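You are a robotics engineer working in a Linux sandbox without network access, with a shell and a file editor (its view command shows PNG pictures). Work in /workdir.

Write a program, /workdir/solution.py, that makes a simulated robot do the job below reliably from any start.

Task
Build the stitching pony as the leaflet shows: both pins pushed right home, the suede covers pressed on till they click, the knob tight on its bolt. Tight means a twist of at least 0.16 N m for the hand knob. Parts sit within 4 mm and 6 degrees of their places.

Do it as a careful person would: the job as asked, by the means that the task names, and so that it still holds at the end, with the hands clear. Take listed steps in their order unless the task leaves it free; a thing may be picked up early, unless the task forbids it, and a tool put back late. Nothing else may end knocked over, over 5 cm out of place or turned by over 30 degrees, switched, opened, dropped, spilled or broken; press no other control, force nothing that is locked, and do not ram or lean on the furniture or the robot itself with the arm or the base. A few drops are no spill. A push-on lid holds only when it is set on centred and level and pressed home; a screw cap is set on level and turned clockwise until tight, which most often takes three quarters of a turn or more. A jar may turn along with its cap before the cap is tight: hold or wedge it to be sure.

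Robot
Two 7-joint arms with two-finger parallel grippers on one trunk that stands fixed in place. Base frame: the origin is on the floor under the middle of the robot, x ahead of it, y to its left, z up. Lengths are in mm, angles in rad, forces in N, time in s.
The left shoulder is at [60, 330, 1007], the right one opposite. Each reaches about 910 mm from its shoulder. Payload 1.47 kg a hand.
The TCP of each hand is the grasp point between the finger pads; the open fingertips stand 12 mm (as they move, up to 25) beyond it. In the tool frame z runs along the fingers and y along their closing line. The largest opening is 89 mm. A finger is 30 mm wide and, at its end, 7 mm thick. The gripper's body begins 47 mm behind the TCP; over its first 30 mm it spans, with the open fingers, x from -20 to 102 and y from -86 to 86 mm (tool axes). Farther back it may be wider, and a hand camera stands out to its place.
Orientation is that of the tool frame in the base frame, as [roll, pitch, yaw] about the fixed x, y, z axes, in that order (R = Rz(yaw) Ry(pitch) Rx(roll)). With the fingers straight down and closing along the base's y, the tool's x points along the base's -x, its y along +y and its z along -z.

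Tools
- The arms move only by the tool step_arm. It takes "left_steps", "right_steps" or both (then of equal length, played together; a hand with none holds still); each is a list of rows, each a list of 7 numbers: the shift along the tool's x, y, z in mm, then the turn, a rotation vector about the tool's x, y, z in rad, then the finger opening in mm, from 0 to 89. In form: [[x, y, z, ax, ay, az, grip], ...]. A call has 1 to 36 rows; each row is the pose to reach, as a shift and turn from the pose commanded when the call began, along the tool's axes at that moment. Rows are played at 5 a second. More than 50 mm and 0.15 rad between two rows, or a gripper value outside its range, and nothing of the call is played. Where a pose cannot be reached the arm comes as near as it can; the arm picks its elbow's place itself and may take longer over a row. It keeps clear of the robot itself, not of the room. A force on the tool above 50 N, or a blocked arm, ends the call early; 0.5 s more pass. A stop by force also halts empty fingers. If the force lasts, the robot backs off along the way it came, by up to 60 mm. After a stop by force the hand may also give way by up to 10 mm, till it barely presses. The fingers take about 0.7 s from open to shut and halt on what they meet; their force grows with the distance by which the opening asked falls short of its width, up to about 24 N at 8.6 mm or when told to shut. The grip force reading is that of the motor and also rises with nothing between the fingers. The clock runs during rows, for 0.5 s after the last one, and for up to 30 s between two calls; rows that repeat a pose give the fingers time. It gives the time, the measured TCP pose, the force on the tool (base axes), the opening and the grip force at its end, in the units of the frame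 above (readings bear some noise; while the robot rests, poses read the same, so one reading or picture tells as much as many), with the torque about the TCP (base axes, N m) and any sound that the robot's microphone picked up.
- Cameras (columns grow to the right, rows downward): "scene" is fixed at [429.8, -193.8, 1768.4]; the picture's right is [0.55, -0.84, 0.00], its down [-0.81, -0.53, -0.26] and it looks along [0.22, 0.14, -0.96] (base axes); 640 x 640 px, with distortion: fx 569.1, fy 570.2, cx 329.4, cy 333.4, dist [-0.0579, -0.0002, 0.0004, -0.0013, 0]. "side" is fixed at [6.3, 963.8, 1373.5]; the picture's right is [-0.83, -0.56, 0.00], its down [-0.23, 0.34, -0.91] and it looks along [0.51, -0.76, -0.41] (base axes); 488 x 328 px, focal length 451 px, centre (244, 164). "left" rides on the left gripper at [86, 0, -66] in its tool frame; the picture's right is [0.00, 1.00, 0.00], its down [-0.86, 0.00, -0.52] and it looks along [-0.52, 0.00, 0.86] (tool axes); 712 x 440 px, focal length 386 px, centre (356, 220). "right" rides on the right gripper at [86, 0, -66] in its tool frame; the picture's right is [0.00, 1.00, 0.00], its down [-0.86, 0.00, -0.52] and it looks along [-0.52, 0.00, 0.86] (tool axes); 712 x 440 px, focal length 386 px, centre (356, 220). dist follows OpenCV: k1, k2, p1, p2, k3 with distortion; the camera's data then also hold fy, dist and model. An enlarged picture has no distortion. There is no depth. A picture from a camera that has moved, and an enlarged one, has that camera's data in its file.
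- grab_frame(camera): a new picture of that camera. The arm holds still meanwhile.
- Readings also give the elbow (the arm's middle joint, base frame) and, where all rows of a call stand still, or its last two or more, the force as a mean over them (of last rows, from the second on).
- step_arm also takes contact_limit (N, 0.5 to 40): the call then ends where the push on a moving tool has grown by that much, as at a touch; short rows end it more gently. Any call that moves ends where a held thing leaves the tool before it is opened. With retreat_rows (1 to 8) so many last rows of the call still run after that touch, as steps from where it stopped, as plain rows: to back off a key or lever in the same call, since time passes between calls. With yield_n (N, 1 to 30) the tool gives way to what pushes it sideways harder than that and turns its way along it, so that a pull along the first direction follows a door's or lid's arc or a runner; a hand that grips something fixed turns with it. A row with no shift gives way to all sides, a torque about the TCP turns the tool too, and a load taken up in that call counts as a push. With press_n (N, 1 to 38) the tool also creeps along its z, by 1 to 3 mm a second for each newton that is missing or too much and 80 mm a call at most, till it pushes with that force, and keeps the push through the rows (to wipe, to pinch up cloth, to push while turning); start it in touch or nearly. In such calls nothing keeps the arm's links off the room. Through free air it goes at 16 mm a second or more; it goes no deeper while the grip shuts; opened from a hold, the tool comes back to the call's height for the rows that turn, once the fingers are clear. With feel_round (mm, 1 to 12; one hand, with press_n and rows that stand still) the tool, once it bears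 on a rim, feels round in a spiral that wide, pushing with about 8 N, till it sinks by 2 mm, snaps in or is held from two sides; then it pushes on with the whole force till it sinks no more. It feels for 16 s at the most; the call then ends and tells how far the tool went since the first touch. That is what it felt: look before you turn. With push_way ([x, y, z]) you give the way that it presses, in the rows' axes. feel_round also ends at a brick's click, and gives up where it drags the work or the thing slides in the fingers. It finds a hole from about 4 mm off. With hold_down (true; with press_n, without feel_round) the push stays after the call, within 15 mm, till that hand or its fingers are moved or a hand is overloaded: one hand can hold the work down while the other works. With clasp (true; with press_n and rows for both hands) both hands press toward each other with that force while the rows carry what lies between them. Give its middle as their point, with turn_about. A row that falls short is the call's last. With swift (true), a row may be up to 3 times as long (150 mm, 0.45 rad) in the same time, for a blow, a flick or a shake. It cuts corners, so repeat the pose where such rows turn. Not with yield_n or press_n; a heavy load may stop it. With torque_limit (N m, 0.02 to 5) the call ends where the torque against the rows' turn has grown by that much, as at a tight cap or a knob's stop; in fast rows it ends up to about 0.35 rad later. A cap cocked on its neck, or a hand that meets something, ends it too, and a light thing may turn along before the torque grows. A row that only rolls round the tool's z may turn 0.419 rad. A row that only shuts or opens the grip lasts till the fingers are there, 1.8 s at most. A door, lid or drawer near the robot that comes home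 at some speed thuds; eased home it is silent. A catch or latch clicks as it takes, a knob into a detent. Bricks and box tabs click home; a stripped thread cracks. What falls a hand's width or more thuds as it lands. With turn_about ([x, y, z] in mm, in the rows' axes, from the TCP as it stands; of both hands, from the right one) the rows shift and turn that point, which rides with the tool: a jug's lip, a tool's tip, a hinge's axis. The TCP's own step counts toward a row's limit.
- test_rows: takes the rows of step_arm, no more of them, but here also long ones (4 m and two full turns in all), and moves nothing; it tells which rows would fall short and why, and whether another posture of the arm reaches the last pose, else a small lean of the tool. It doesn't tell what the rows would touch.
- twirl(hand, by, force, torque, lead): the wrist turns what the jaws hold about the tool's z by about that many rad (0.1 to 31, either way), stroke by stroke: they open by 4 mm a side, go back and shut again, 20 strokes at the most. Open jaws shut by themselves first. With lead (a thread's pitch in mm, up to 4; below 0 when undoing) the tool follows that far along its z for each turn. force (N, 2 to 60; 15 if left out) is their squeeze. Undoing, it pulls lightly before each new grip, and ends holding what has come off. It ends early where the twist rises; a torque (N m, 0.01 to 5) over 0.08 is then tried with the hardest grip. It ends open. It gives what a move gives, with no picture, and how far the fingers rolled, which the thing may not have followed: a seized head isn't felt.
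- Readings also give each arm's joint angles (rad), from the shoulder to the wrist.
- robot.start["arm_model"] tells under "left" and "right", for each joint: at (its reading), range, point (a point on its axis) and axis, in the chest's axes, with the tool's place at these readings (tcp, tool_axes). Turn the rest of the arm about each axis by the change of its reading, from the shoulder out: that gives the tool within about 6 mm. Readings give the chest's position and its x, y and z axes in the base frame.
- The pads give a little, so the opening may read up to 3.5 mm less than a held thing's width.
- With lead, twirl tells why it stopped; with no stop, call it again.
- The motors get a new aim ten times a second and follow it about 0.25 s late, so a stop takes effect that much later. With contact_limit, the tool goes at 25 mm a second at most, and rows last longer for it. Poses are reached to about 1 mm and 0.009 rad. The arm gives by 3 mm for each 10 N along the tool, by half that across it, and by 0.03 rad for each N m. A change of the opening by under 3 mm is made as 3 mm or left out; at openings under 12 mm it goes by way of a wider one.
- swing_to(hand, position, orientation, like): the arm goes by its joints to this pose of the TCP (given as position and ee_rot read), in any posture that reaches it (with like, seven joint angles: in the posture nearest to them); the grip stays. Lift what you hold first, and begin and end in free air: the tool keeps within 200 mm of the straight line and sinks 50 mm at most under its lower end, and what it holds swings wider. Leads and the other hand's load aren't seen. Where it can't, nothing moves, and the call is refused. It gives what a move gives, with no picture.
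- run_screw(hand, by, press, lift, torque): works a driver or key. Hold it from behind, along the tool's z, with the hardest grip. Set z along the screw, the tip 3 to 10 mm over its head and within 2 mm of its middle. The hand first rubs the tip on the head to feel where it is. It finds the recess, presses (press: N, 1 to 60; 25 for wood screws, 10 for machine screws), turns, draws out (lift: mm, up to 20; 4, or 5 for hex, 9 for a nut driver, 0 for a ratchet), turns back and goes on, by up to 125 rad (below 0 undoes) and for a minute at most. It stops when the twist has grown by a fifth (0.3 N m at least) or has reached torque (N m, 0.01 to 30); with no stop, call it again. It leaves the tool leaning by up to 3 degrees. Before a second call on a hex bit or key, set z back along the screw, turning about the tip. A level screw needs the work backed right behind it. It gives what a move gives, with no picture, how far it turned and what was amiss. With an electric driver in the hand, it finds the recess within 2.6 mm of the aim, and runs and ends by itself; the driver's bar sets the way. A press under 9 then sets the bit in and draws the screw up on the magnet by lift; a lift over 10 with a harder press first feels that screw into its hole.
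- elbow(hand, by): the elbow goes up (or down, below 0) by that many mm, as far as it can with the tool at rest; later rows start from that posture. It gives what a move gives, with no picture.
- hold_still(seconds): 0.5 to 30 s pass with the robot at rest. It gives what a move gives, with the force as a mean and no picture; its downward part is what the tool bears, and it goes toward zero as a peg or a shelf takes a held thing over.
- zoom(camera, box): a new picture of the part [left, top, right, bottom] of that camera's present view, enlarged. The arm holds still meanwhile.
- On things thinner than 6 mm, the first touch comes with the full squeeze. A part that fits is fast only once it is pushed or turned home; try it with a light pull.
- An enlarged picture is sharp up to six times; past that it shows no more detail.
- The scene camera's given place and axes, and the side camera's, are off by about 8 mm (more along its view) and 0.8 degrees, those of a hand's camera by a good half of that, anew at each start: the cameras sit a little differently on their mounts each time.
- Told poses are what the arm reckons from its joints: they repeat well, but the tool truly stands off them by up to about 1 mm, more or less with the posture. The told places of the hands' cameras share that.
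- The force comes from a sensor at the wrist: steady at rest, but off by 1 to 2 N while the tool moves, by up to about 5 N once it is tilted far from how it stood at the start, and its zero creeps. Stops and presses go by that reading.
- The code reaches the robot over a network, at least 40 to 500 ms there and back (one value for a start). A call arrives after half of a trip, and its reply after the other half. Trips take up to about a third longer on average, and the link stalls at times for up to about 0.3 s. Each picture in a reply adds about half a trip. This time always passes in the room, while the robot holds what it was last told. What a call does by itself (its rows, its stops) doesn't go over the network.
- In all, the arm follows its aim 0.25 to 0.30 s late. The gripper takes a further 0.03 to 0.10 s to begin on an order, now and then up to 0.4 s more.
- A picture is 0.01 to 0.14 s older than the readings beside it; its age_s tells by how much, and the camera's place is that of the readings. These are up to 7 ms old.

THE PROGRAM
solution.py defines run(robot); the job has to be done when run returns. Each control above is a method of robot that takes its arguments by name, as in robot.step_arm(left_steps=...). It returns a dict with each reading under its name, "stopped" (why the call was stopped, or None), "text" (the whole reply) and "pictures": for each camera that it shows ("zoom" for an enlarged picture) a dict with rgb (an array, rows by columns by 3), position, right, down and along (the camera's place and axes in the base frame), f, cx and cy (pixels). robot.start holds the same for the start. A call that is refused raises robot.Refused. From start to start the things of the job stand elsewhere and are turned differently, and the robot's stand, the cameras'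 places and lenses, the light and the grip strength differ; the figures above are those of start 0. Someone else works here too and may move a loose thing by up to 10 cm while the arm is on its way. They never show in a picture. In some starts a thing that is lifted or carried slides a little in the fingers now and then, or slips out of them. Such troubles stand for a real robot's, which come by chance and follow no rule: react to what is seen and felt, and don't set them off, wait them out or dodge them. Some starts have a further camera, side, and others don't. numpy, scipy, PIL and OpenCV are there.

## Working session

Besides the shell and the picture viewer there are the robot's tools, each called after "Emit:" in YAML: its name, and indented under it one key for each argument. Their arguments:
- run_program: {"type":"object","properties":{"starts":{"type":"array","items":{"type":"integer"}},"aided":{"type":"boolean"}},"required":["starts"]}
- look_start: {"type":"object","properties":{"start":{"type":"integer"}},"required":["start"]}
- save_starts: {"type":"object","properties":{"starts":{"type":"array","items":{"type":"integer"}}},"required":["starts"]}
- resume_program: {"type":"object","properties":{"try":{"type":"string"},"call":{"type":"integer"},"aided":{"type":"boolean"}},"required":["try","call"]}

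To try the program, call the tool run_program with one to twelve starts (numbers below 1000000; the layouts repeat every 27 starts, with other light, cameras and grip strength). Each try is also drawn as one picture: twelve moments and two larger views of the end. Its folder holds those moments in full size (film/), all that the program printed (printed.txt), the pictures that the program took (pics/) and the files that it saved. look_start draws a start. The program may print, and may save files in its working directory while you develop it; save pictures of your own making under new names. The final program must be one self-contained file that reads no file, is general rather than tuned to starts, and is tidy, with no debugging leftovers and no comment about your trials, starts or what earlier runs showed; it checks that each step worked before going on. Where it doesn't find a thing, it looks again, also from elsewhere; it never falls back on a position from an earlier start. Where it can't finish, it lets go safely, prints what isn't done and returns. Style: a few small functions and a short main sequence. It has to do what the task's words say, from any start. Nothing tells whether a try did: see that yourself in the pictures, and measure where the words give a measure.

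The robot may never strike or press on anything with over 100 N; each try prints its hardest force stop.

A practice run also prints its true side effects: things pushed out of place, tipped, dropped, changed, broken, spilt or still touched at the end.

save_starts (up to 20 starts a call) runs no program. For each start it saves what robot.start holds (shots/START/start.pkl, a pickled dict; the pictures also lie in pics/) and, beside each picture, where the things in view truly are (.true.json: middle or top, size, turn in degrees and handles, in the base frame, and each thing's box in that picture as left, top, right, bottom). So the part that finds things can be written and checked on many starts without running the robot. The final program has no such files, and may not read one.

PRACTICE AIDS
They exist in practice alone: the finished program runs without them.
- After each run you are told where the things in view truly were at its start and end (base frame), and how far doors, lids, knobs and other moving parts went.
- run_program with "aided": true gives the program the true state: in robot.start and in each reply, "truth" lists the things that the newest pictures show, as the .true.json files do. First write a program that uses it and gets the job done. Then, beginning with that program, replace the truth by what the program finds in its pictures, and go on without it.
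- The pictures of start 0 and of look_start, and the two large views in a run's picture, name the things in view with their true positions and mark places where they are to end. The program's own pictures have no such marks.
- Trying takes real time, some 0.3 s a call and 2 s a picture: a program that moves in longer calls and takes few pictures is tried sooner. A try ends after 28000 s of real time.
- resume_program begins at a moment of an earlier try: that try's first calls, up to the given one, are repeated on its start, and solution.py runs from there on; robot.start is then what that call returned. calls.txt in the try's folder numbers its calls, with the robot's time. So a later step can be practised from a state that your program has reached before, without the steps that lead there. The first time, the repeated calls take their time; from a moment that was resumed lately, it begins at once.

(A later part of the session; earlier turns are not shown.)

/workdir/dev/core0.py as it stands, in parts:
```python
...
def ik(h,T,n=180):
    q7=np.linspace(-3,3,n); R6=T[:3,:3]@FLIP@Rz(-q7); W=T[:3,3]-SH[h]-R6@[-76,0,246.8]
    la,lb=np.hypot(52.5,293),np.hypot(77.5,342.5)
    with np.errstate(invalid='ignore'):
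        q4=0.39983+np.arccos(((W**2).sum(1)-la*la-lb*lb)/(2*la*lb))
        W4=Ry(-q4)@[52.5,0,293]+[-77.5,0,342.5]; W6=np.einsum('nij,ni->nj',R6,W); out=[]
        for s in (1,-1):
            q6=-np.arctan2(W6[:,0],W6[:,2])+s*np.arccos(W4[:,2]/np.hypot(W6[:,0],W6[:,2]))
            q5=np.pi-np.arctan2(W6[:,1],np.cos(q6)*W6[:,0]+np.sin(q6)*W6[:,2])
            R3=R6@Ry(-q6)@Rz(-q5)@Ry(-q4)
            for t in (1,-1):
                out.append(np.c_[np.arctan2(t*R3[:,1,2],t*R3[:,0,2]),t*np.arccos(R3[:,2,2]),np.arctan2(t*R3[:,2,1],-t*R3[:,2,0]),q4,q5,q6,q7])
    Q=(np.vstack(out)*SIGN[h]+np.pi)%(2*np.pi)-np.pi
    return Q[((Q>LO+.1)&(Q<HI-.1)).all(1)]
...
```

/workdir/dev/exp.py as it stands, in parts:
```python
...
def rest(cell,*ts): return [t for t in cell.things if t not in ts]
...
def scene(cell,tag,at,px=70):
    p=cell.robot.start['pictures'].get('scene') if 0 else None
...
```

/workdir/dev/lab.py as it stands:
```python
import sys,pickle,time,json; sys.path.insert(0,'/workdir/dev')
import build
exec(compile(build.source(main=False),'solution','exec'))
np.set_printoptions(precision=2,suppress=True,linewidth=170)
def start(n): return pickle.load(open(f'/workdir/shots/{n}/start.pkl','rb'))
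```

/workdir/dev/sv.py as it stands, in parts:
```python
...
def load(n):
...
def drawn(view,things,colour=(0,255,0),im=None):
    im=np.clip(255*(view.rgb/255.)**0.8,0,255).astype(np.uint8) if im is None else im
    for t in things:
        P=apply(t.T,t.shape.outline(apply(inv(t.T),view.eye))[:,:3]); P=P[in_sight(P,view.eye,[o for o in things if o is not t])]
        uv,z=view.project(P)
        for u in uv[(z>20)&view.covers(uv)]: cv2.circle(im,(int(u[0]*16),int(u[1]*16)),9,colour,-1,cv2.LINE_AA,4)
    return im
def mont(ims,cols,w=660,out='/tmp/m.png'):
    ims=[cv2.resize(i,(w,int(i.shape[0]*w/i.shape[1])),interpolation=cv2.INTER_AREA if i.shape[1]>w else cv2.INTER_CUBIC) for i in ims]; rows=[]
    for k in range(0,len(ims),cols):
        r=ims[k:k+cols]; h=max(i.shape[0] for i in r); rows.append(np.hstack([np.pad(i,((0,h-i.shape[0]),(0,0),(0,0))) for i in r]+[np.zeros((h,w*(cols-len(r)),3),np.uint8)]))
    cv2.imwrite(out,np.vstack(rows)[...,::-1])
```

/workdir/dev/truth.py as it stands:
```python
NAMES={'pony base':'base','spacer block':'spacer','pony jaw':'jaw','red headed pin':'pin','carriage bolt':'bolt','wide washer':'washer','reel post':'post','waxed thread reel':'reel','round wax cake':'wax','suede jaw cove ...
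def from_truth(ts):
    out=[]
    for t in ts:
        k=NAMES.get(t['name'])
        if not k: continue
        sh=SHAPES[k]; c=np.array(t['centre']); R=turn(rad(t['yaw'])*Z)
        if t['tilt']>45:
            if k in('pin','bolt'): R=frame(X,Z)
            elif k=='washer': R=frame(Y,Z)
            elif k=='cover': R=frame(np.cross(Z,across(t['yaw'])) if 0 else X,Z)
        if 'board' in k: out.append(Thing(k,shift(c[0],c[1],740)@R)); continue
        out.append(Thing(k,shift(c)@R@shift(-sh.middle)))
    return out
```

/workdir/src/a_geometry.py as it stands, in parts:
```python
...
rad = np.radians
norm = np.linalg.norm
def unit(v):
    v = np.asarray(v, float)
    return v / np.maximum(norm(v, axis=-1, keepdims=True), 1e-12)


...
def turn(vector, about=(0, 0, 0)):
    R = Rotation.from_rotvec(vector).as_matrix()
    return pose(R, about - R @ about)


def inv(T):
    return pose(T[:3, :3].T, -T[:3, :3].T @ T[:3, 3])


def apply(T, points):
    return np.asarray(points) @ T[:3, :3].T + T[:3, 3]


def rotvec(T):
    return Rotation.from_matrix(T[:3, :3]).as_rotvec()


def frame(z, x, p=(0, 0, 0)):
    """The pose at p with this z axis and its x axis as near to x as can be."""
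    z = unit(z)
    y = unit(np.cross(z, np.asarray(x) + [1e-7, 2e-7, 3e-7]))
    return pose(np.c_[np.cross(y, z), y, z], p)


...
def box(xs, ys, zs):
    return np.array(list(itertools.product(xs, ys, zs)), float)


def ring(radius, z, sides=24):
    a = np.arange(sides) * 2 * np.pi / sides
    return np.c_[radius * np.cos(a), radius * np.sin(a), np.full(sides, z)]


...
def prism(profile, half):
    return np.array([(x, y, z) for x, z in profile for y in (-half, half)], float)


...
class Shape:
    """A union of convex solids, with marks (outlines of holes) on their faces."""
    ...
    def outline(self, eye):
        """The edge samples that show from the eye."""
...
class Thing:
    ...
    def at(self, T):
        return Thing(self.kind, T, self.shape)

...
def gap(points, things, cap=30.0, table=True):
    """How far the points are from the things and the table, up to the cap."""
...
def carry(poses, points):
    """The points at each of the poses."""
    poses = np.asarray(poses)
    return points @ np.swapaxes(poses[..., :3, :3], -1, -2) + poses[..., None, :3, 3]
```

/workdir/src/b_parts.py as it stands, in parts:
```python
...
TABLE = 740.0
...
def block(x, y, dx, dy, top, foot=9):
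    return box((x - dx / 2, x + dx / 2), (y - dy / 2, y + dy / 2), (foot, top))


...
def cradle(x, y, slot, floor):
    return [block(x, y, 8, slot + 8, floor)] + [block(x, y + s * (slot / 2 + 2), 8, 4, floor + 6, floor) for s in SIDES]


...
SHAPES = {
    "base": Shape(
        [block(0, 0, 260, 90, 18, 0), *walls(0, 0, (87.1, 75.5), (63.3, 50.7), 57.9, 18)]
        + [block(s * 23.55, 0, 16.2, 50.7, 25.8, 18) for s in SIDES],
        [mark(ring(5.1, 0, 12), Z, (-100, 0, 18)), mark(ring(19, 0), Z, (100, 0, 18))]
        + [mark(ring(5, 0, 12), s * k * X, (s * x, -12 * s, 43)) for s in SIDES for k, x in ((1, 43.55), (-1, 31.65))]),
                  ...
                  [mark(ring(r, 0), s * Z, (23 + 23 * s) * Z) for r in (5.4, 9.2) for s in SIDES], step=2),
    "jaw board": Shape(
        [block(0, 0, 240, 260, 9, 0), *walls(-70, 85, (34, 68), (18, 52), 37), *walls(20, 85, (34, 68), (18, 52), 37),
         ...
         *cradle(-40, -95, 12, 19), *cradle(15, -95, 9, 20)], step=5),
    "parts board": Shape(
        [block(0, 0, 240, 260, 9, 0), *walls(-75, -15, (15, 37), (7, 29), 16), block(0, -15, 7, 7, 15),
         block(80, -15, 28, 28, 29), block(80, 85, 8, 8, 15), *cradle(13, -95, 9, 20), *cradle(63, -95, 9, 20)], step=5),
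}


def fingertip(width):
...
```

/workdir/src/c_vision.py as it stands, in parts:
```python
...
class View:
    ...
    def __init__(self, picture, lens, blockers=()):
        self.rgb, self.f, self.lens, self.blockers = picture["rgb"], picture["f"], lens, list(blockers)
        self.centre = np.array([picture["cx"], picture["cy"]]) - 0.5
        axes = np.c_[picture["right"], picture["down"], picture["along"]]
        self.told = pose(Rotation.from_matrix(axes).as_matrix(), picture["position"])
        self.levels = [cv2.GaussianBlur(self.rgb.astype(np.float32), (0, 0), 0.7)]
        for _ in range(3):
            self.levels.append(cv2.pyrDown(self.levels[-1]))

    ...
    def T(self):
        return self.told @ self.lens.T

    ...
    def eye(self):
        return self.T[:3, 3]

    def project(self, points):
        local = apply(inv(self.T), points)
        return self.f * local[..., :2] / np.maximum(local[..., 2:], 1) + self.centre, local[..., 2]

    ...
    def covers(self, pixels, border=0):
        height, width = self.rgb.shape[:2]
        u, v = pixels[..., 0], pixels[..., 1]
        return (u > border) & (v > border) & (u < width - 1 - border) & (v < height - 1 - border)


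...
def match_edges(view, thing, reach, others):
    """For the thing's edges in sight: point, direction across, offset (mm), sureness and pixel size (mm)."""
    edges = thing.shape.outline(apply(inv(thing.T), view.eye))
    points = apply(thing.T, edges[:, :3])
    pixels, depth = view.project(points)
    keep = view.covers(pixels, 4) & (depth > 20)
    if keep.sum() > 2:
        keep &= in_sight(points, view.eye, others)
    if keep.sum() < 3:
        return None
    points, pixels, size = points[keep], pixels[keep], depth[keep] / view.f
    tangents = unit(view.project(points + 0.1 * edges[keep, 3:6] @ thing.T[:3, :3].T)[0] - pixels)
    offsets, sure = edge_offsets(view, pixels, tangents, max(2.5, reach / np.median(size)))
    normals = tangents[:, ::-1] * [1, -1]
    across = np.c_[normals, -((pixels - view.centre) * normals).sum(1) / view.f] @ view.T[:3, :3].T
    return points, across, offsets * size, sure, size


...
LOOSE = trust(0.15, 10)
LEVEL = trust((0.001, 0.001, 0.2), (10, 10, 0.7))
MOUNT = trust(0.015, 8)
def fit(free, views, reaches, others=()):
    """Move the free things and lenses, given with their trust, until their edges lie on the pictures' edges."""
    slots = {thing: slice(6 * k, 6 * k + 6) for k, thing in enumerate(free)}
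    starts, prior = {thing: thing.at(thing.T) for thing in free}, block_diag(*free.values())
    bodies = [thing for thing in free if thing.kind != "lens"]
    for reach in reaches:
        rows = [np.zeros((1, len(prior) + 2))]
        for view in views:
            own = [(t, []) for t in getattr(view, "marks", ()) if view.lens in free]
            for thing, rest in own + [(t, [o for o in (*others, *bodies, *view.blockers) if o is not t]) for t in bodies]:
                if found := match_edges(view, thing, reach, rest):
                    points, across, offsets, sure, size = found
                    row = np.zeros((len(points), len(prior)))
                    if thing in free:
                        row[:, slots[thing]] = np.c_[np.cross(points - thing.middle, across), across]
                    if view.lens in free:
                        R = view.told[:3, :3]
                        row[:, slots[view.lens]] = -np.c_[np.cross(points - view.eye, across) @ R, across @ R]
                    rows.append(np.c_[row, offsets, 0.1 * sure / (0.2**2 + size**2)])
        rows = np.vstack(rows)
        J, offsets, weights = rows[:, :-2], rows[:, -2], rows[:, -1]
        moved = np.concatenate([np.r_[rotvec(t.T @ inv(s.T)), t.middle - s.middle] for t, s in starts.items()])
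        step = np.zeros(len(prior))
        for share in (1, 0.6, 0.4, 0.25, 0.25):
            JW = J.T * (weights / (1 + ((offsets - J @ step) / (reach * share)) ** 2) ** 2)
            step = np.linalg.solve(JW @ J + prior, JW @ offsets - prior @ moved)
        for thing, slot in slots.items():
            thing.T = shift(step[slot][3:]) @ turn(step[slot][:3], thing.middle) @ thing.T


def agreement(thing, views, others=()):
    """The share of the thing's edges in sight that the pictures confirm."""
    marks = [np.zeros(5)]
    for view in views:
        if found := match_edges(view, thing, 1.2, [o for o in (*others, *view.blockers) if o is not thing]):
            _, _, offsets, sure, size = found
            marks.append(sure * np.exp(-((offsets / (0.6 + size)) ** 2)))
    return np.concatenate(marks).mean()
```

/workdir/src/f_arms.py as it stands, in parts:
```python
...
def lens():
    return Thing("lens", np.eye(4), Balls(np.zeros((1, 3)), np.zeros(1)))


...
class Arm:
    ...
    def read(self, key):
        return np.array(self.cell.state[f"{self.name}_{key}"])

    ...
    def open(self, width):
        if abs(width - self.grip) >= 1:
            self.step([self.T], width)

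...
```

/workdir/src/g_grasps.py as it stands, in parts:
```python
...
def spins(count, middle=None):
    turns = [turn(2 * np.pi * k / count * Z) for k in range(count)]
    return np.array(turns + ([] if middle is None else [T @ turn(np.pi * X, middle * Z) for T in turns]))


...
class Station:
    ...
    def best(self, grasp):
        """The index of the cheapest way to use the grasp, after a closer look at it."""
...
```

View /tmp/m.png

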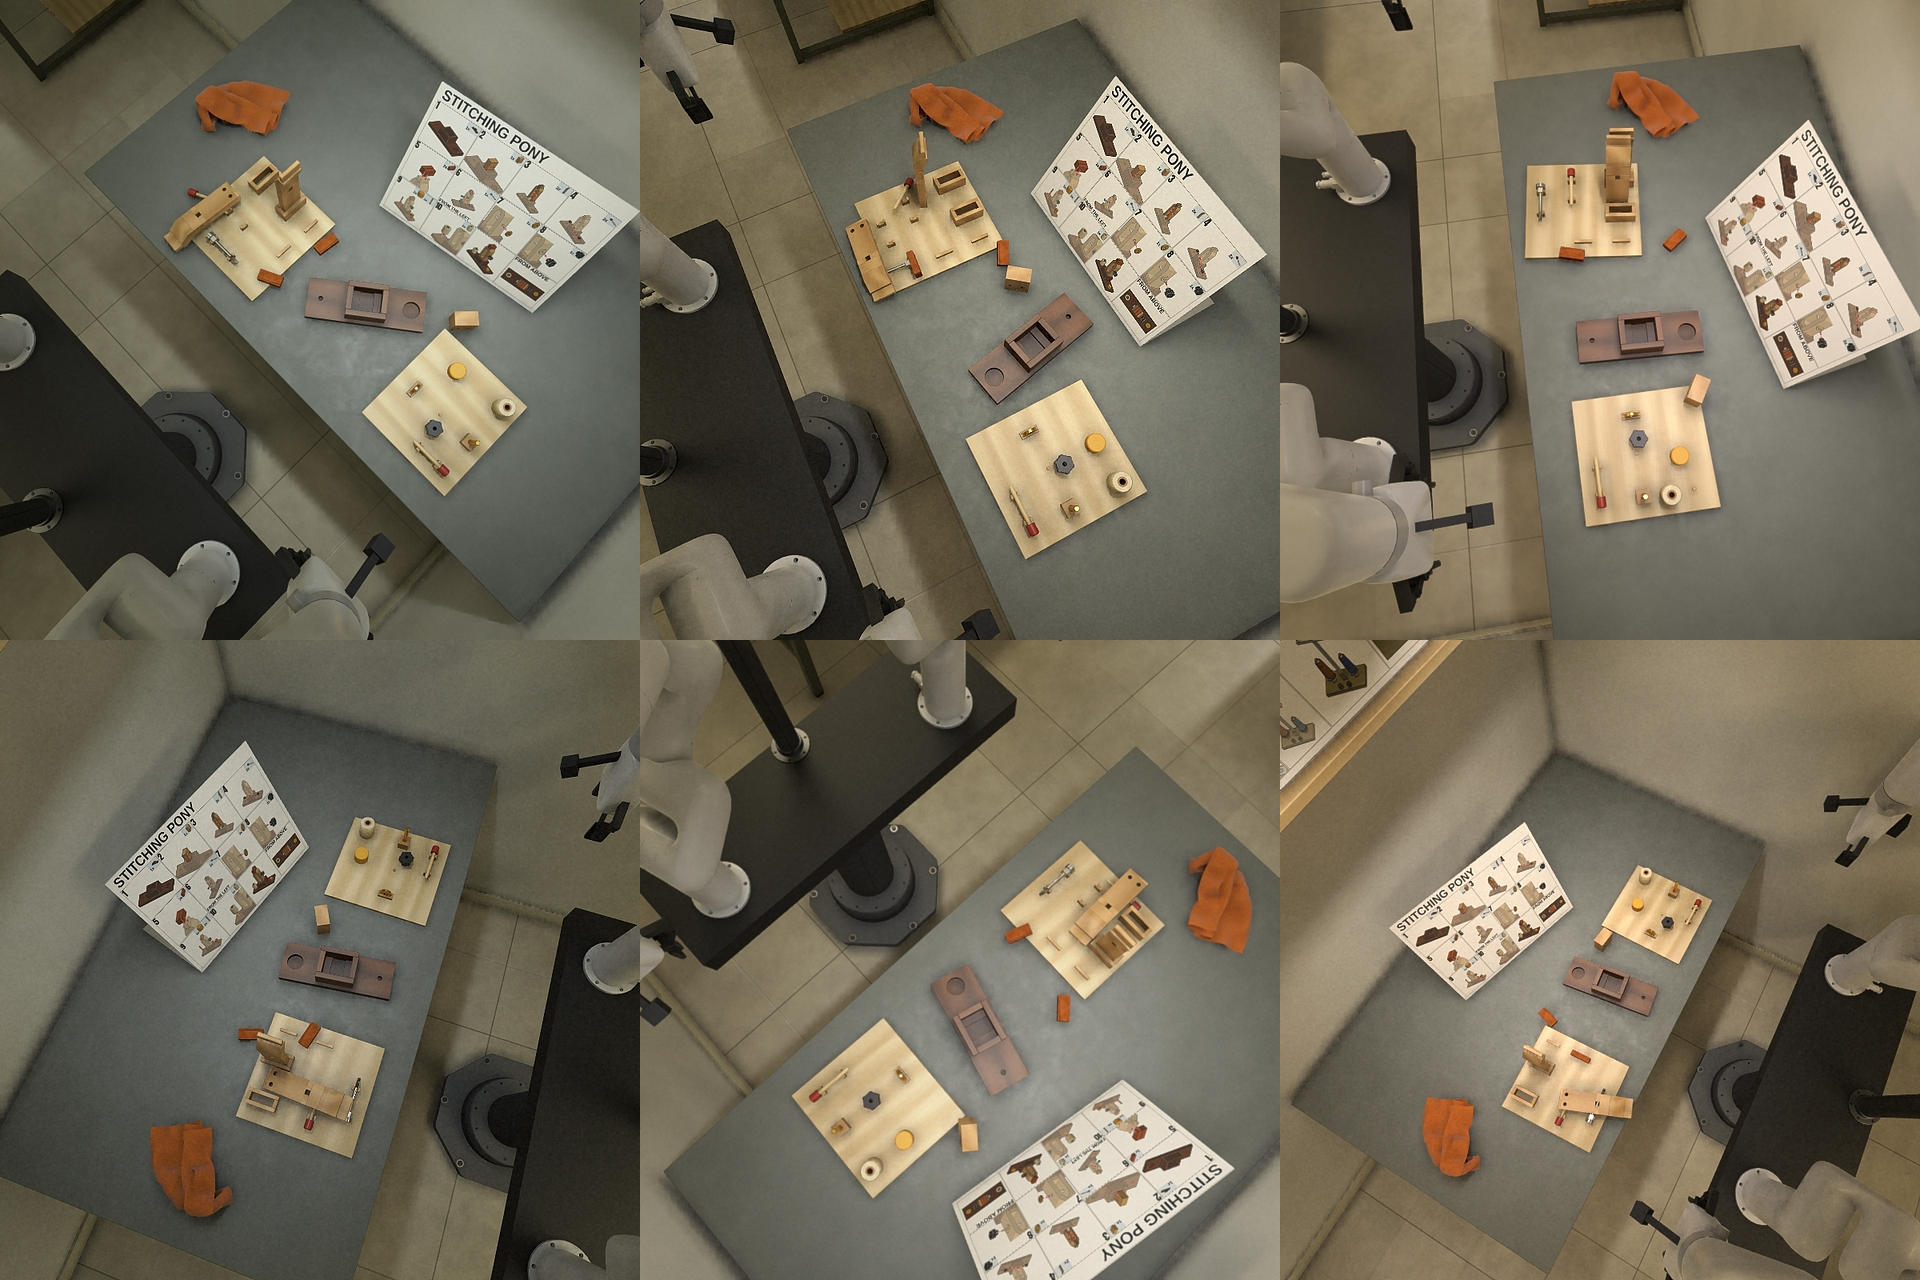

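```bash
cd /workdir && python3 - <<'E'
import re
s=open('src/b_parts.py').read()
s=s.replace('''*cradle(13, -95, 9, 20), *cradle(63, -95, 9, 20)], step=5),
}''','''*cradle(13, -95, 9, 20), *cradle(63, -95, 9, 20)], step=5),
    "leaflet": Shape([prism([(-132, 0), (132, 0), (0, 266)], 210)], step=12),
    "wall": Shape([box((-500, 1500), (-300, 0), (0, 2000))], step=500),
}''')
open('src/b_parts.py','w').write(s)
E
cat > src/d_find.py <<'E'


# ---------------------------------------------------------------- finding things

# Colours from shade to light, as log(red/green), log(green/blue) and log(green), all relative to the table's grey.
WOOD, BRASS = ((0.35, 0.55, -0.7), (0.19, 0.22, 0.35)), ((0.45, 1.28, -0.4), (0.32, 0.55, -0.33))
PALE = ((0.16, 0.28, 0.18), (0.12, 0.15, 0.45))
COLOURS = {
    "table": ((0, 0, -0.5), (0, 0, 0.15)), "leaflet": ((0.08, 0.1, 0.2), (0.06, 0.05, 0.7)), "jaw board": PALE, "parts board": PALE,
    "base": ((0.42, 0.35, -1.3), (0.16, 0, -0.05)), "spacer": WOOD, "jaw": WOOD, "pin": ((1.07, 0.21, -1.09), (0.6, -0.02, -0.37)),
    "cover": ((0.76, 1.06, -1.28), (0.6, 0.58, -0.24)), "bolt": ((0.12, 0.2, -0.62), (0.01, -0.04, 0.41)), "washer": BRASS,
    "knob": ((0.18, 0.29, -1.15), (0.01, -0.1, -0.47)), "post": BRASS, "wax": ((0.43, 1.12, -0.48), (0.24, 0.62, 0.41)),
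    "reel": ((0.22, 0.43, -0.4), (0.09, 0.13, 0.49))}

# Which of its own directions points up when a part is at rest.
RESTS = {"spacer": (Z, -Z, X, Y), "jaw": (Z, X, -X, Y, -Y), "cover": (Z, -Z, X, Y), "pin": (X, X, X, Z), "bolt": (X, X, X, Z),
         "washer": (X, Z), "knob": (Z, Z, -Z, X), "post": (Z, X), "wax": (Z, Z, X), "reel": (Z, Z, X)}
SIGHTS = unit(np.vstack([Z, -Z] + [ring(np.sin(a), np.cos(a), round(16 * np.sin(a))) for a in rad(np.arange(1, 8) * 22.5)]))


def tint(rgb):
    r, g, b = np.moveaxis(np.log(rgb + 6.0), -1, 0)
    return np.stack([r - g, g - b, g], -1)


def set_grey(views):
    """Tell the views' lens how the table's top looks through it: it is the bluest thing there."""
    grid, found = box(np.arange(500, 900, 12), np.arange(-500, 500, 12), (TABLE,)), []
    for view in views:
        pixels, depth = view.project(grid)
        u, v = pixels[view.covers(pixels) & (depth > 0)].astype(int).T
        found.append(tint(view.levels[0][v, u]))
    found = np.vstack(found)
    warmth = found[:, :2].sum(1)
    views[0].lens.grey = np.median(found[warmth < np.percentile(warmth, 10) + 0.06], axis=0)


def colour_map(view, kind):
    """How likely each pixel of the half-size picture shows this kind of thing."""
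    if not view.colours:
        scale = np.array([0.03, 0.06, 0.2], np.float32)
        tints = (tint(view.levels[1]) - view.lens.grey.astype(np.float32)) / scale
        for colour in set(COLOURS.values()):
            a, b = np.array(colour, np.float32) / scale
            along = np.clip((tints - a) @ (b - a) / ((b - a) @ (b - a)), 0, 1)[..., None]
            view.colours[colour] = (1 + ((tints - a - along * (b - a)) ** 2).sum(-1) / 4) ** -3
        total = sum(view.colours.values()) + 0.01
        view.colours = {colour: (255 * odds / total).astype(np.uint8) for colour, odds in view.colours.items()}
    return view.colours[COLOURS[kind]]


def grain(image):
    """The picture's edges as vectors of twice their gradient's angle, at most 1 long."""
    gx, gy = (cv2.Sobel(image, cv2.CV_32F, k, 1 - k) / (8 * (image + 25)) for k in (1, 0))
    edges = np.dstack([(gx**2 - gy**2).sum(2), (2 * gx * gy).sum(2)])
    return edges / (norm(edges, axis=2, keepdims=True) + 0.06**2)


@functools.cache
def sketches(kind):
    """Per line of sight: 32 edge points, their tangents and 16 points in the coloured part, in homogeneous columns."""
    shape = SHAPES[kind]
    skin = shape.skin[shape.skin[:, 2] < 0] if kind == "pin" else shape.skin
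    inner = 0.85 * skin[np.random.default_rng(0).choice(len(skin), 16)] + 0.15 * skin.mean(0)
    table = []
    for sight in SIGHTS:
        edges = shape.outline(shape.middle + 600 * sight)
        edges = edges[np.linspace(0, len(edges) - 1, 32).astype(int)]
        table.append(np.c_[np.r_[edges[:, 3:6], edges[:, :3], inner], np.arange(80) >= 32].T)
    return np.array(table, np.float32)


def likeness(kind, views, blur, depth):
    """A function that tells for many poses at once how much the views look like this kind of thing there."""
    levels = [int(np.clip(np.log2(blur * view.f / norm(view.eye - depth)) + 0.5, 0, 3)) for view in views]
    grains = [grain(view.levels[level]) for view, level in zip(views, levels)]

    def score(poses):
        total, count = np.zeros(len(poses)), np.ones(len(poses))
        for view, level, edges in zip(views, levels, grains):
            M = (inv(view.T) @ poses)[:, :3].astype(np.float32)
            middle = M @ np.r_[SHAPES[kind].middle, 1]
            seen = np.flatnonzero(view.covers(view.f * middle[:, :2] / np.maximum(middle[:, 2:], 1) + view.centre))
            if len(seen):
                local = M[seen] @ sketches(kind)[(np.einsum("nij,ni->nj", M[seen, :, :3], middle[seen]) @ SIGHTS.T).argmin(1)]
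                x, y = (local[:, k, 32:] / np.maximum(local[:, 2, 32:], 1) for k in (0, 1))
                du, dv = local[:, 0, :32] - x[:, :32] * local[:, 2, :32], local[:, 1, :32] - y[:, :32] * local[:, 2, :32]
                u, v = (np.float32(view.f) * flat + np.float32(centre) for flat, centre in zip((x, y), view.centre))
                found = cv2.remap(edges, u[:, :32] / 2**level, v[:, :32] / 2**level, cv2.INTER_LINEAR)
                total[seen] += ((found[..., 0] * (dv**2 - du**2) - found[..., 1] * 2 * du * dv) / (du**2 + dv**2 + 1e-6)).mean(1)
                total[seen] += cv2.remap(colour_map(view, kind), u[:, 32:] / 2, v[:, 32:] / 2, cv2.INTER_LINEAR).mean(1) / 255 * 0.7
                count[seen] += 1
        return total / count

    return score


def guesses(kind, views, area, known, random, count=16000):
    """Random poses of this kind of thing in the area, mostly where the views show its colour."""
    shape, step = SHAPES[kind], 5 if kind in RESTS else 15
    spots = np.stack(np.meshgrid(*(np.arange(*span, step) for span in area), TABLE + np.array([8, 20, 35])), -1)
    votes, seen = np.zeros(spots.shape[:3]), np.ones(spots.shape[:3])
    for view in views:
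        pixels, depth = view.project(spots.reshape(len(spots), -1, 3))
        votes += cv2.remap(colour_map(view, kind), (pixels / 2).astype(np.float32), None, cv2.INTER_LINEAR).reshape(votes.shape)
        seen += view.covers(pixels).reshape(votes.shape)
    votes /= seen
    votes = (np.maximum(votes - cv2.blur(votes, (int(3.5 * shape.radius / step),) * 2), 0) + 0.1 * votes + 2).ravel() ** 2
    spots = spots.reshape(-1, 3)
    votes[gap(spots, known, 1, False) < 0] = 0
    spots = spots[random.choice(len(spots), count, p=votes / votes.sum())] + random.uniform(-0.5, 0.5, (count, 3)) * step
    rests = np.array([inv(frame(up, X + Y + Z)) for up in RESTS.get(kind, (Z,))])
    tilted = (random.random(count) < 0.5) & (kind in RESTS)
    poses = np.tile(np.eye(4), (count, 1, 1))
    poses[:, :3, :3] = Rotation.from_euler("zxz", random.normal(0, 1, (count, 3)) * np.outer(tilted, (9, 0.2, 0)) * 1
                                           + np.outer(random.uniform(0, 2 * np.pi, count), Z)).as_matrix()
    poses = poses @ rests[random.integers(len(rests), size=count)]
    inner = sketches(kind)[0, :3, 64:].T[random.integers(16, size=count)]
    poses[:, :3, 3] = spots - np.einsum("nij,nj->ni", poses[:, :3, :3], inner)
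    poses[:, 2, 3] += TABLE - lowest(shape, poses) + (kind in RESTS) * random.choice((0, 9, 9, 16), count)
    return poses


def lowest(shape, poses):
    return (poses[:, 2, :3] @ shape.corners.T).min(1) + poses[:, 2, 3]


def distinct(shape, poses, scores, count, apart):
    """The best poses, leaving out those that put the shape nearly where a better one does."""
    order = np.argsort(-scores)[:20 * count]
    axes = poses[order, :3, :3] * (shape.high - shape.low) / 2
    marks = np.c_[carry(poses[order], shape.middle[None])[:, 0], (axes @ np.swapaxes(axes, 1, 2)).reshape(-1, 9) / shape.radius / 2,
                  carry(poses[order], shape.skin.mean(0)[None])[:, 0]]
    chosen, free = [], np.ones(len(order), bool)
    while free.any() and len(chosen) < count:
        chosen.append(free.argmax())
        free &= norm(marks - marks[chosen[-1]], axis=1) > apart
    return poses[order[chosen]]


def candidates(kind, views, area, known, random):
    """A few likely poses of this kind of thing in the area: random guesses that have climbed to where they look best."""
    shape, poses = SHAPES[kind], guesses(kind, views, area, known, random)
    freedom = np.ones(6) if kind in RESTS else np.array([0, 0, 1, 1, 1, 0])
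    freedom = freedom / np.repeat((shape.radius, 1), 3)
    for blur, count, rounds in ((shape.radius**0.5, 200, 8), (shape.radius**0.5 / 2, 60, 10), (shape.radius**0.5 / 3, 20, 10)):
        score = likeness(kind, views, blur, np.r_[np.mean(area, axis=1), TABLE])
        scores = score(poses) - (gap(carry(poses, sketches(kind)[0, :3, 64:].T), known, 1, False) < -1).mean(1)
        poses = distinct(shape, poses, scores, count, 2 * blur)
        for _ in range(rounds):
            steps = random.normal(0, blur, (len(poses), 12, 6)) * freedom * (random.random((len(poses), 12, 6)) < 0.5)
            steps[:, 0] = 0
            tries, steps = np.repeat(poses, 12, axis=0), steps.reshape(-1, 6)
            middles = carry(tries, shape.middle[None])[:, 0]
            tries[:, :3, :3] = Rotation.from_rotvec(steps[:, :3]).as_matrix() @ tries[:, :3, :3]
            tries[:, :3, 3] = middles + steps[:, 3:] - tries[:, :3, :3] @ shape.middle
            tries[:, 2, 3] += np.maximum(TABLE - lowest(shape, tries), 0)
            poses = tries[12 * np.arange(len(poses)) + score(tries).reshape(-1, 12).argmax(1)]
    scores = score(poses) - (gap(carry(poses, sketches(kind)[0, :3, 64:].T), known, 1, False) < -1).mean(1)
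    return distinct(shape, poses, scores, 4, 2 * blur), np.sort(scores)[::-1]
E
sed -i 's/        self.centre = np.array(\[picture\["cx"\], picture\["cy"\]\]) - 0.5/        self.centre, self.colours, self.marks = np.array([picture["cx"], picture["cy"]]) - 0.5, {}, []/; s/getattr(view, "marks", ())/view.marks/' src/c_vision.py
cat > /tmp/p1.py <<'E'
exec(open('/workdir/dev/sv.py').read())
ims=[]
for n in (6,7,8,9,10,11,12,13,14,15,16,18):
    cell,views,truth=load(n); A=[v for v in views if v.tag=='all']; set_grey(A); known=[]; t=time.time()
    tr={x.kind:x for x in from_truth(truth)}; o=f'{n} {cell.scene.grey}'
    for k,area in(('leaflet',((650,1150),(-450,450))),('jaw board',((350,900),(-650,650))),('parts board',((350,900),(-650,650))),('base',((350,900),(-650,650)))):
        P,s=candidates(k,A,area,known,cell.random); th=Thing(k,P[0]); known.append(th)
        o+=f' | {k} {s[:2]} '+(f'{norm(th.middle-tr[k].middle):.0f} {np.degrees(norm(rotvec(inv(th.T)@tr[k].T))):.0f}' if k in tr else '')
    print(o,round(time.time()-t,1)); ims.append(drawn(A[0],known))
mont(ims,4,480)
E
python3 /tmp/p1.py
```

```text
6 [-0.05  0.06  4.89] | leaflet [0.51 0.47]  | jaw board [0.34 0.3 ] 16 0 | parts board [0.43 0.41]  | base [0.59 0.54] 12 1 1.2
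7 [-0.    0.1   4.86] | leaflet [0.47 0.47]  | jaw board [0.39 0.37] 19 3 | parts board [0.45 0.42] 6 0 | base [0.6  0.59] 8 1 0.8
8 [0.04 0.08 4.92] | leaflet [0.41 0.38]  | jaw board [0.34 0.33] 21 9 | parts board [0.4  0.38] 20 1 | base [0.62 0.55] 16 2 0.7
9 [0.02 0.08 4.9 ] | leaflet [0.45 0.44]  | jaw board [0.32 0.31] 534 174 | parts board [0.44 0.41] 586 7 | base [0.6  0.57] 20 2 0.8
10 [-0.04  0.01  4.86] | leaflet [0.5  0.49]  | jaw board [0.31 0.3 ] 600 1 | parts board [0.5  0.37]  | base [0.6 0.6] 17 0 0.8
11 [-0.03  0.08  4.6 ] | leaflet [0.5  0.47]  | jaw board [0.33 0.32] 15 1 | parts board [0.51 0.5 ] 14 0 | base [0.63 0.63] 14 2 0.9
12 [-0.04  0.05  4.68] | leaflet [0.49 0.49]  | jaw board [0.41 0.37] 10 0 | parts board [0.5 0.5] 13 0 | base [0.6  0.59] 6 179 1.0
13 [-0.    0.05  4.97] | leaflet [0.45 0.44]  | jaw board [0.35 0.31] 3 4 | parts board [0.47 0.46] 13 0 | base [0.57 0.56] 6 177 1.0
14 [-0.    0.07  4.93] | leaflet [0.39 0.35]  | jaw board [0.3 0.3] 581 2 | parts board [0.47 0.39] 2 1 | base [0.53 0.51] 4 1 1.0
15 [-0.01  0.06  4.94] | leaflet [0.19 0.18]  | jaw board [0.31 0.27] 18 2 | parts board [0.33 0.28] 579 177 | base [0.58 0.58] 10 179 1.1
16 [0.04 0.1  4.92] | leaflet [0.55 0.5 ]  | jaw board [0.4  0.37] 4 1 | parts board [0.45 0.43]  | base [0.63 0.63] 4 1 1.0
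18 [-0.03  0.09  4.81] | leaflet [0.51 0.48]  | jaw board [0.36 0.33] 560 87 | parts board [0.46 0.45] 24 1 | base [0.59 0.58] 17 176 0.9
```

View /tmp/m.png

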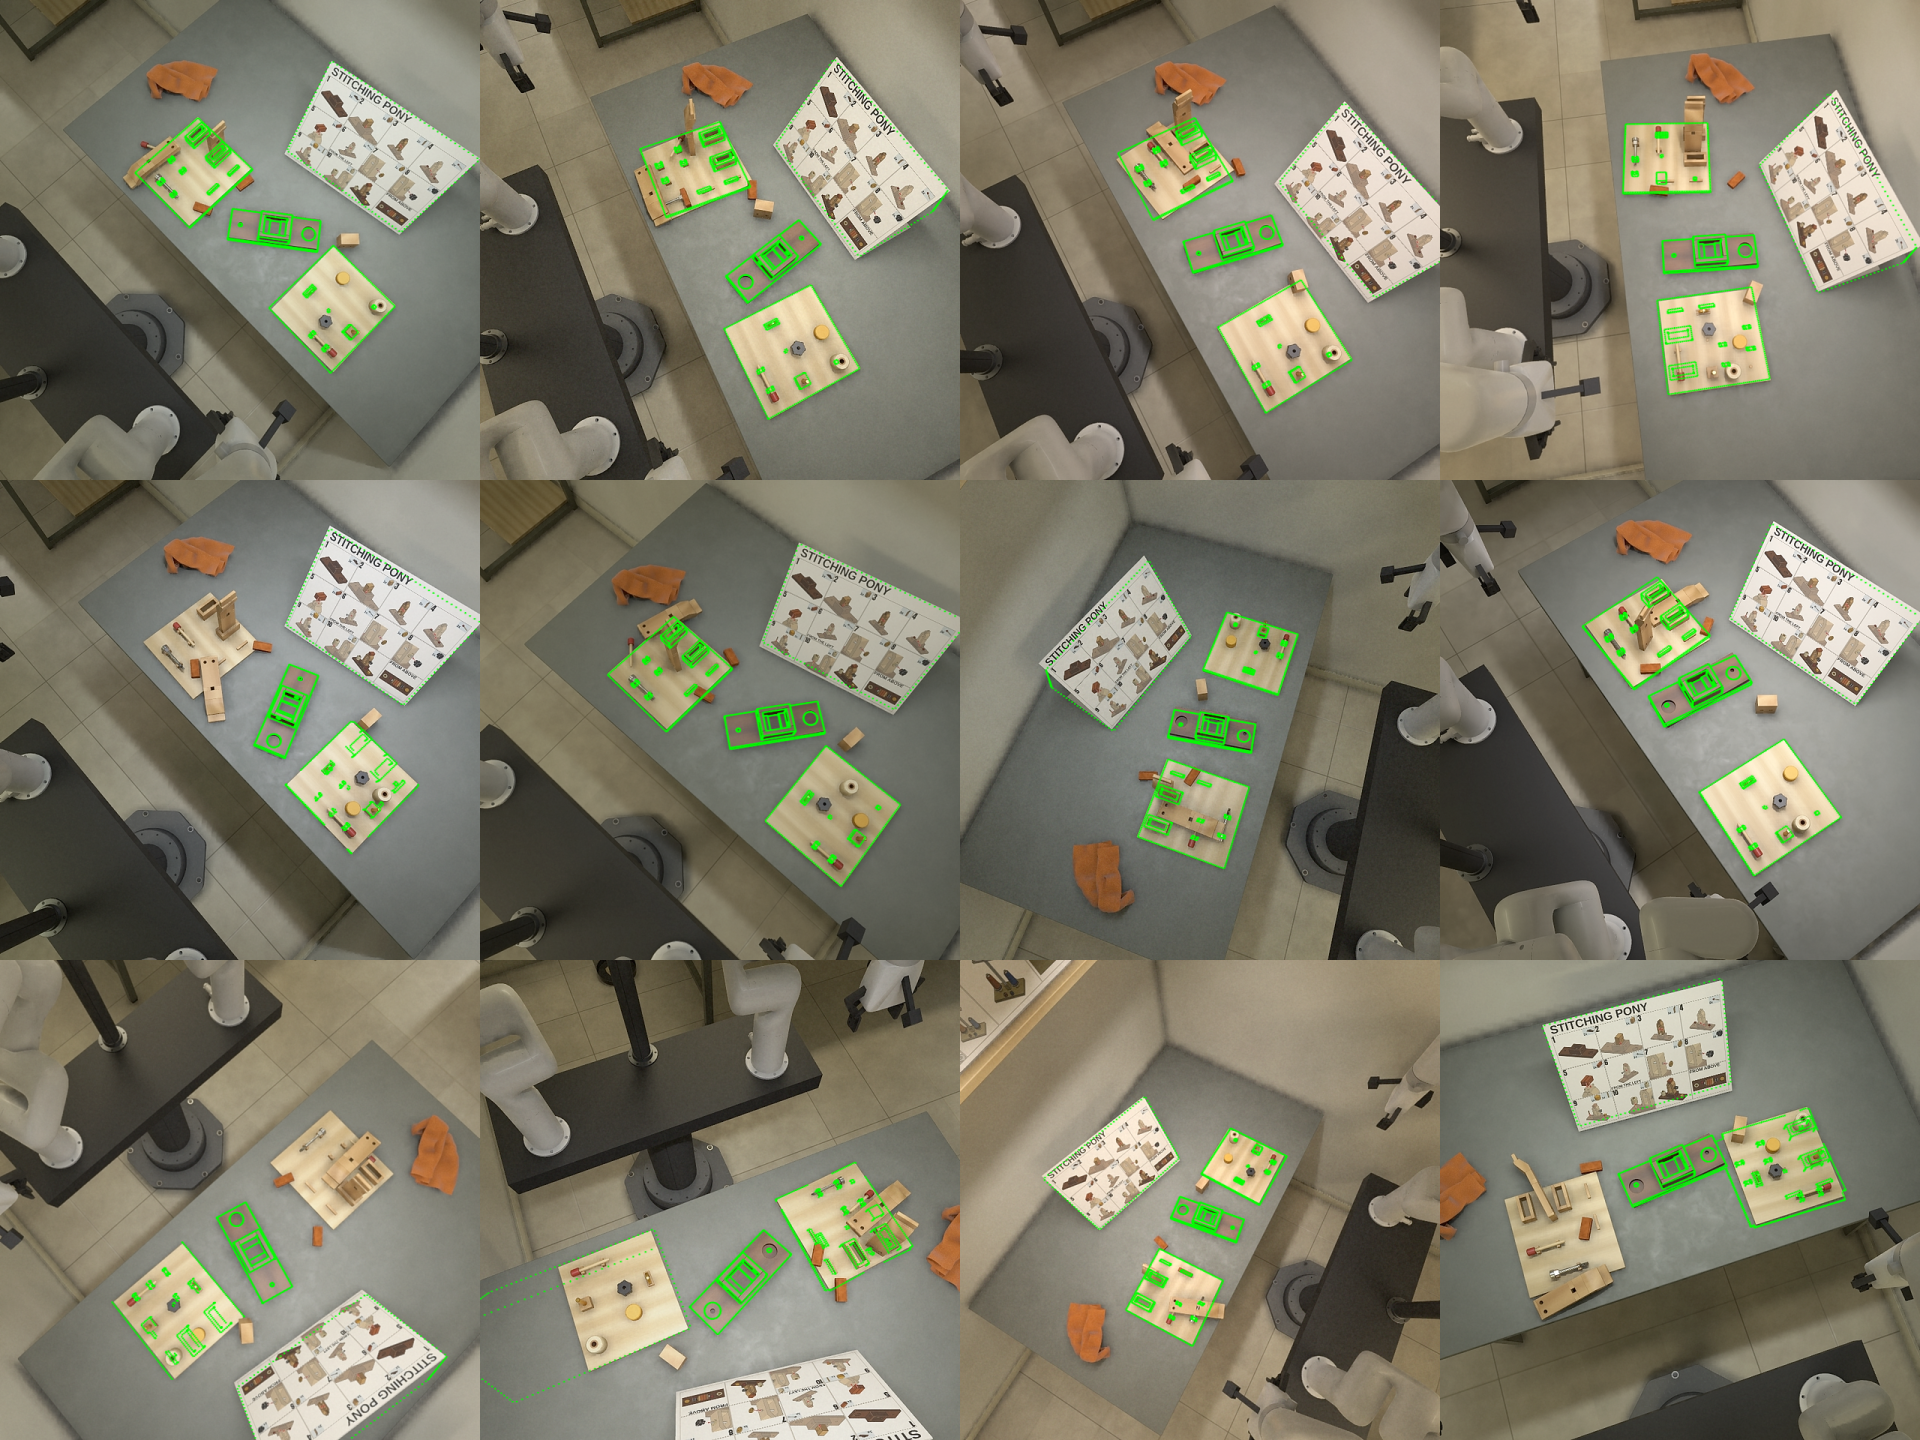

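```bash
cd /workdir && python3 - <<'E'
s=open('src/b_parts.py').read()
s=s.replace('''    "leaflet": Shape(''','''    "board": Shape([block(0, 0, 240, 260, 9, 0)], step=5),
    "leaflet": Shape(''').replace('prism([(-132, 0), (132, 0), (0, 266)], 210)','prism([(-132, 0), (132, 0), (0, 266)], 210)')
open('src/b_parts.py','w').write(s)
s=open('src/c_vision.py').read()
s=s.replace('''    edges = thing.shape.outline(apply(inv(thing.T), view.eye))
    points = apply''','''    pixel, depth = view.project(thing.middle)
    if depth < 20 or not view.covers(pixel, -view.f * thing.shape.radius / depth):
        return None
    edges = thing.shape.outline(apply(inv(thing.T), view.eye))
    points = apply''')
s=s[:s.index('def agreement')]+'''def confirmed(thing, views, others):
    """For each of the thing's edge samples in sight, how well the pictures confirm it, from 0 to 1."""
    marks = [np.zeros(5)]
    for view in views:
        if found := match_edges(view, thing, 1.2, [o for o in (*others, *view.blockers) if o is not thing]):
            _, _, offsets, sure, size = found
            marks.append(sure * np.exp(-((offsets / (0.6 + size)) ** 2)))
    return np.concatenate(marks)


def best_fit(guesses, views, weight, reaches, others):
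    """Fit each guess at a thing. Gives the one with the most evidence, and the share of its edges that is confirmed."""
    results = []
    for guess in guesses:
        fit({guess: weight}, views, reaches, others)
        marks = confirmed(guess, views, others)
        results.append(((marks - 0.45).sum(), guess, marks.mean()))
    return max(results, key=lambda result: result[0])[1:]
'''
open('src/c_vision.py','w').write(s)
s=open('src/d_find.py').read()
s=s.replace('''PALE = ((0.16, 0.28, 0.18), (0.12, 0.15, 0.45))
''','').replace('''"jaw board": PALE, "parts board": PALE,''','''"board": ((0.16, 0.28, 0.18), (0.12, 0.15, 0.45)),''')
s=s.replace('''            seen = np.flatnonzero(view.covers(view.f * middle[:, :2] / np.maximum(middle[:, 2:], 1) + view.centre))
''','''            size = view.f / np.maximum(middle[:, 2], 1)
            seen = np.flatnonzero(view.covers(size[:, None] * middle[:, :2] + view.centre, -0.5 * size * SHAPES[kind].radius) & (middle[:, 2] > 50))
''').replace('count[seen] += 1','count[seen] += view.covers(np.dstack([u[:, 32::2], v[:, 32::2]])).mean(1)')
s=s.replace('''    return distinct(shape, poses, scores, 4, 2 * blur), np.sort(scores)[::-1]
''','''    return [Thing(kind, T) for T in distinct(shape, poses, scores, 4, 4 * blur)]


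def lookalikes(thing):
    """The thing as it is and turned in the ways that leave its outline nearly the same."""
    turns = {"spacer": (X, X / 2, -X / 2), "jaw": (Z,), "cover": (X,), "knob": (X, Z / 6), "wax": (X,), "bolt": (Z / 4,), "base": (Z,)}
    centre = thing.shape.middle * (Z if thing.kind == "jaw" else 1)
    return [thing.at(thing.T @ turn(np.pi * way, centre)) for way in (0 * Z, *turns.get(thing.kind, ()))]


def find(kind, views, area, known, random):
    """The likeliest thing of this kind in the area, and the share of its edges that is confirmed."""
    weight = LOOSE if kind in RESTS else LEVEL
    thing, _ = best_fit(candidates(kind, views, area, known, random), views, weight, (5, 3, 1.5), known)
    return best_fit(lookalikes(thing), views, weight, (3, 2, 1.2), known)
''')
s=s.replace("gap(carry(poses, sketches(kind)[0, :3, 64:].T), known, 1, False) < -1","gap(carry(poses, sketches(kind)[0, :3, 64:].T), known, 1, False) < -1")
open('src/d_find.py','w').write(s)
E
cat > /tmp/p1.py <<'E'
exec(open('/workdir/dev/sv.py').read())
ims=[]
AREA=((350,950),(-700,700))
for n in map(int,sys.argv[1:]):
    cell,views,truth=load(n); A=[v for v in views if v.tag=='all']; set_grey(A); known=[]; t=time.time()
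    tr={x.kind:x for x in from_truth(truth)}; o=f'{n}'
    for k in('board','board','base'):
        known.append(candidates(k,A,AREA,known,cell.random)[0])
    for c in('left','right'): set_grey([v for v in views if v.cam==c])
    t1=time.time()
    L=[cell.left.lens,cell.right.lens,cell.scene]
    fit({**{k:LEVEL for k in known},**{l:MOUNT for l in L}},views,(25,18,12,8,5,3))
    t2=time.time()
    base,a=best_fit(lookalikes(known[2]),views,LEVEL,(3,2),[]); o+=f' base {a:.2f}'
    out=[base]
    for b in known[:2]:
        th,a=best_fit([Thing(k,b.T@S) for k in('jaw board','parts board') for S in spins(2)],views,LEVEL,(3,),[]); out.append(th); o+=f' {th.kind} {a:.2f}'
    t3=time.time()
    fit({**{k:LEVEL for k in out},**{l:MOUNT for l in L}},views,(3,2,1.2,1.2))
    t4=time.time()
    for th in out: o+=f' | {confirmed(th,views,out).mean():.2f} '+(f'{norm(th.middle-tr[th.kind].middle):.1f} {np.degrees(norm(rotvec(inv(th.T)@tr[th.kind].T))):.1f}' if th.kind in tr else '')
    lf,a=find('leaflet',views,((650,1150),(-450,450)),out,cell.random); o+=f' leaflet {a:.2f} {lf.middle}'
    t5=time.time()
    print(o,np.diff([t,t1,t2,t3,t4,t5]).round(1)); ims.append(drawn(A[0],out+[lf]))
    pickle.dump(dict(things=[(x.kind,x.T) for x in out+[lf]],lens=[(l.T,l.grey) for l in L]),open(f'/tmp/st{n}.pkl','wb'))
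mont(ims,4,480)
E
python3 /tmp/p1.py 6 7 8 9 10 11 12 13 14 15 16 18
```

```text
6 base 0.83 parts board 0.17 parts board 0.17 | 0.88 1.1 0.2 | 0.00  | 0.00  leaflet 0.59 [1037.31 -205.25  872.96] [0.8 1.1 1.2 0.8 2.5]
7 base 0.78 parts board 0.73 parts board 0.56 | 0.80 2.2 0.1 | 0.71 2.0 0.3 | 0.48 1.7 0.4 leaflet 0.56 [977.03  11.81 873.01] [0.7 1.3 1.2 0.9 2.5]
8 base 0.78 parts board 0.67 parts board 0.66 | 0.75 2.3 0.6 | 0.00 2.8 0.6 | 0.00 2.4 0.5 leaflet 0.50 [ 963.85 -141.72  873.01] [0.7 1.2 1.2 0.8 2.5]
9 base 0.84 parts board 0.72 jaw board 0.68 | 0.90 0.6 0.2 | 0.76 1.6 0.0 | 0.74 1.1 0.2 leaflet 0.54 [1001.99  -65.73  872.93] [0.7 1.3 1.2 1.  2.3]
10 base 0.70 parts board 0.17 parts board 0.16 | 0.82 1.8 0.1 | 0.22  | 0.13  leaflet 0.58 [1056.67   -7.25  873.03] [0.8 1.1 1.1 0.8 2. ]
11 base 0.70 parts board 0.16 parts board 0.15 | 0.71 2.3 0.3 | 0.00 14.1 0.5 | 0.00 14.7 0.2 leaflet 0.57 [1000.28 -123.35  872.97] [0.6 1.  1.1 0.8 2.1]
12 base 0.79 parts board 0.66 parts board 0.68 | 0.89 1.8 0.0 | 0.00 1.2 0.1 | 0.00 1.8 0.2 leaflet 0.55 [1029.35 -252.33  873.1 ] [0.6 1.1 1.  0.8 2.2]
13 base 0.79 parts board 0.70 jaw board 0.69 | 0.86 1.6 0.1 | 0.76 2.6 0.0 | 0.73 1.5 0.1 leaflet 0.66 [983.81  28.54 873.04] [0.6 1.2 1.1 0.9 2.1]
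14 base 0.73 parts board 0.64 parts board 0.65 | 0.78 1.4 0.2 | 0.00 2.1 0.1 | 0.00 2.4 0.2 leaflet 0.57 [1040.63 -213.6   872.99] [0.6 1.1 1.1 0.7 1.9]
15 base 0.75 parts board 0.65 parts board 0.61 | 0.81 3.0 0.0 | 0.62 2.6 0.5 | 0.62 1.5 0.3 leaflet 0.58 [971.52 -41.82 873.07] [0.6 1.  1.  0.7 2. ]
16 base 0.82 parts board 0.74 parts board 0.74 | 0.87 1.1 0.5 | 0.00  | 0.00  leaflet 0.62 [1059.75   32.33  873.23] [0.7 1.2 1.1 0.7 2.2]
18 base 0.72 parts board 0.62 parts board 0.16 | 0.70 1.1 0.2 | 0.59 1.8 0.2 | 0.15 17.5 1.2 leaflet 0.55 [1018.7  -182.04  872.97] [0.7 1.2 1.1 0.8 2.3]
```

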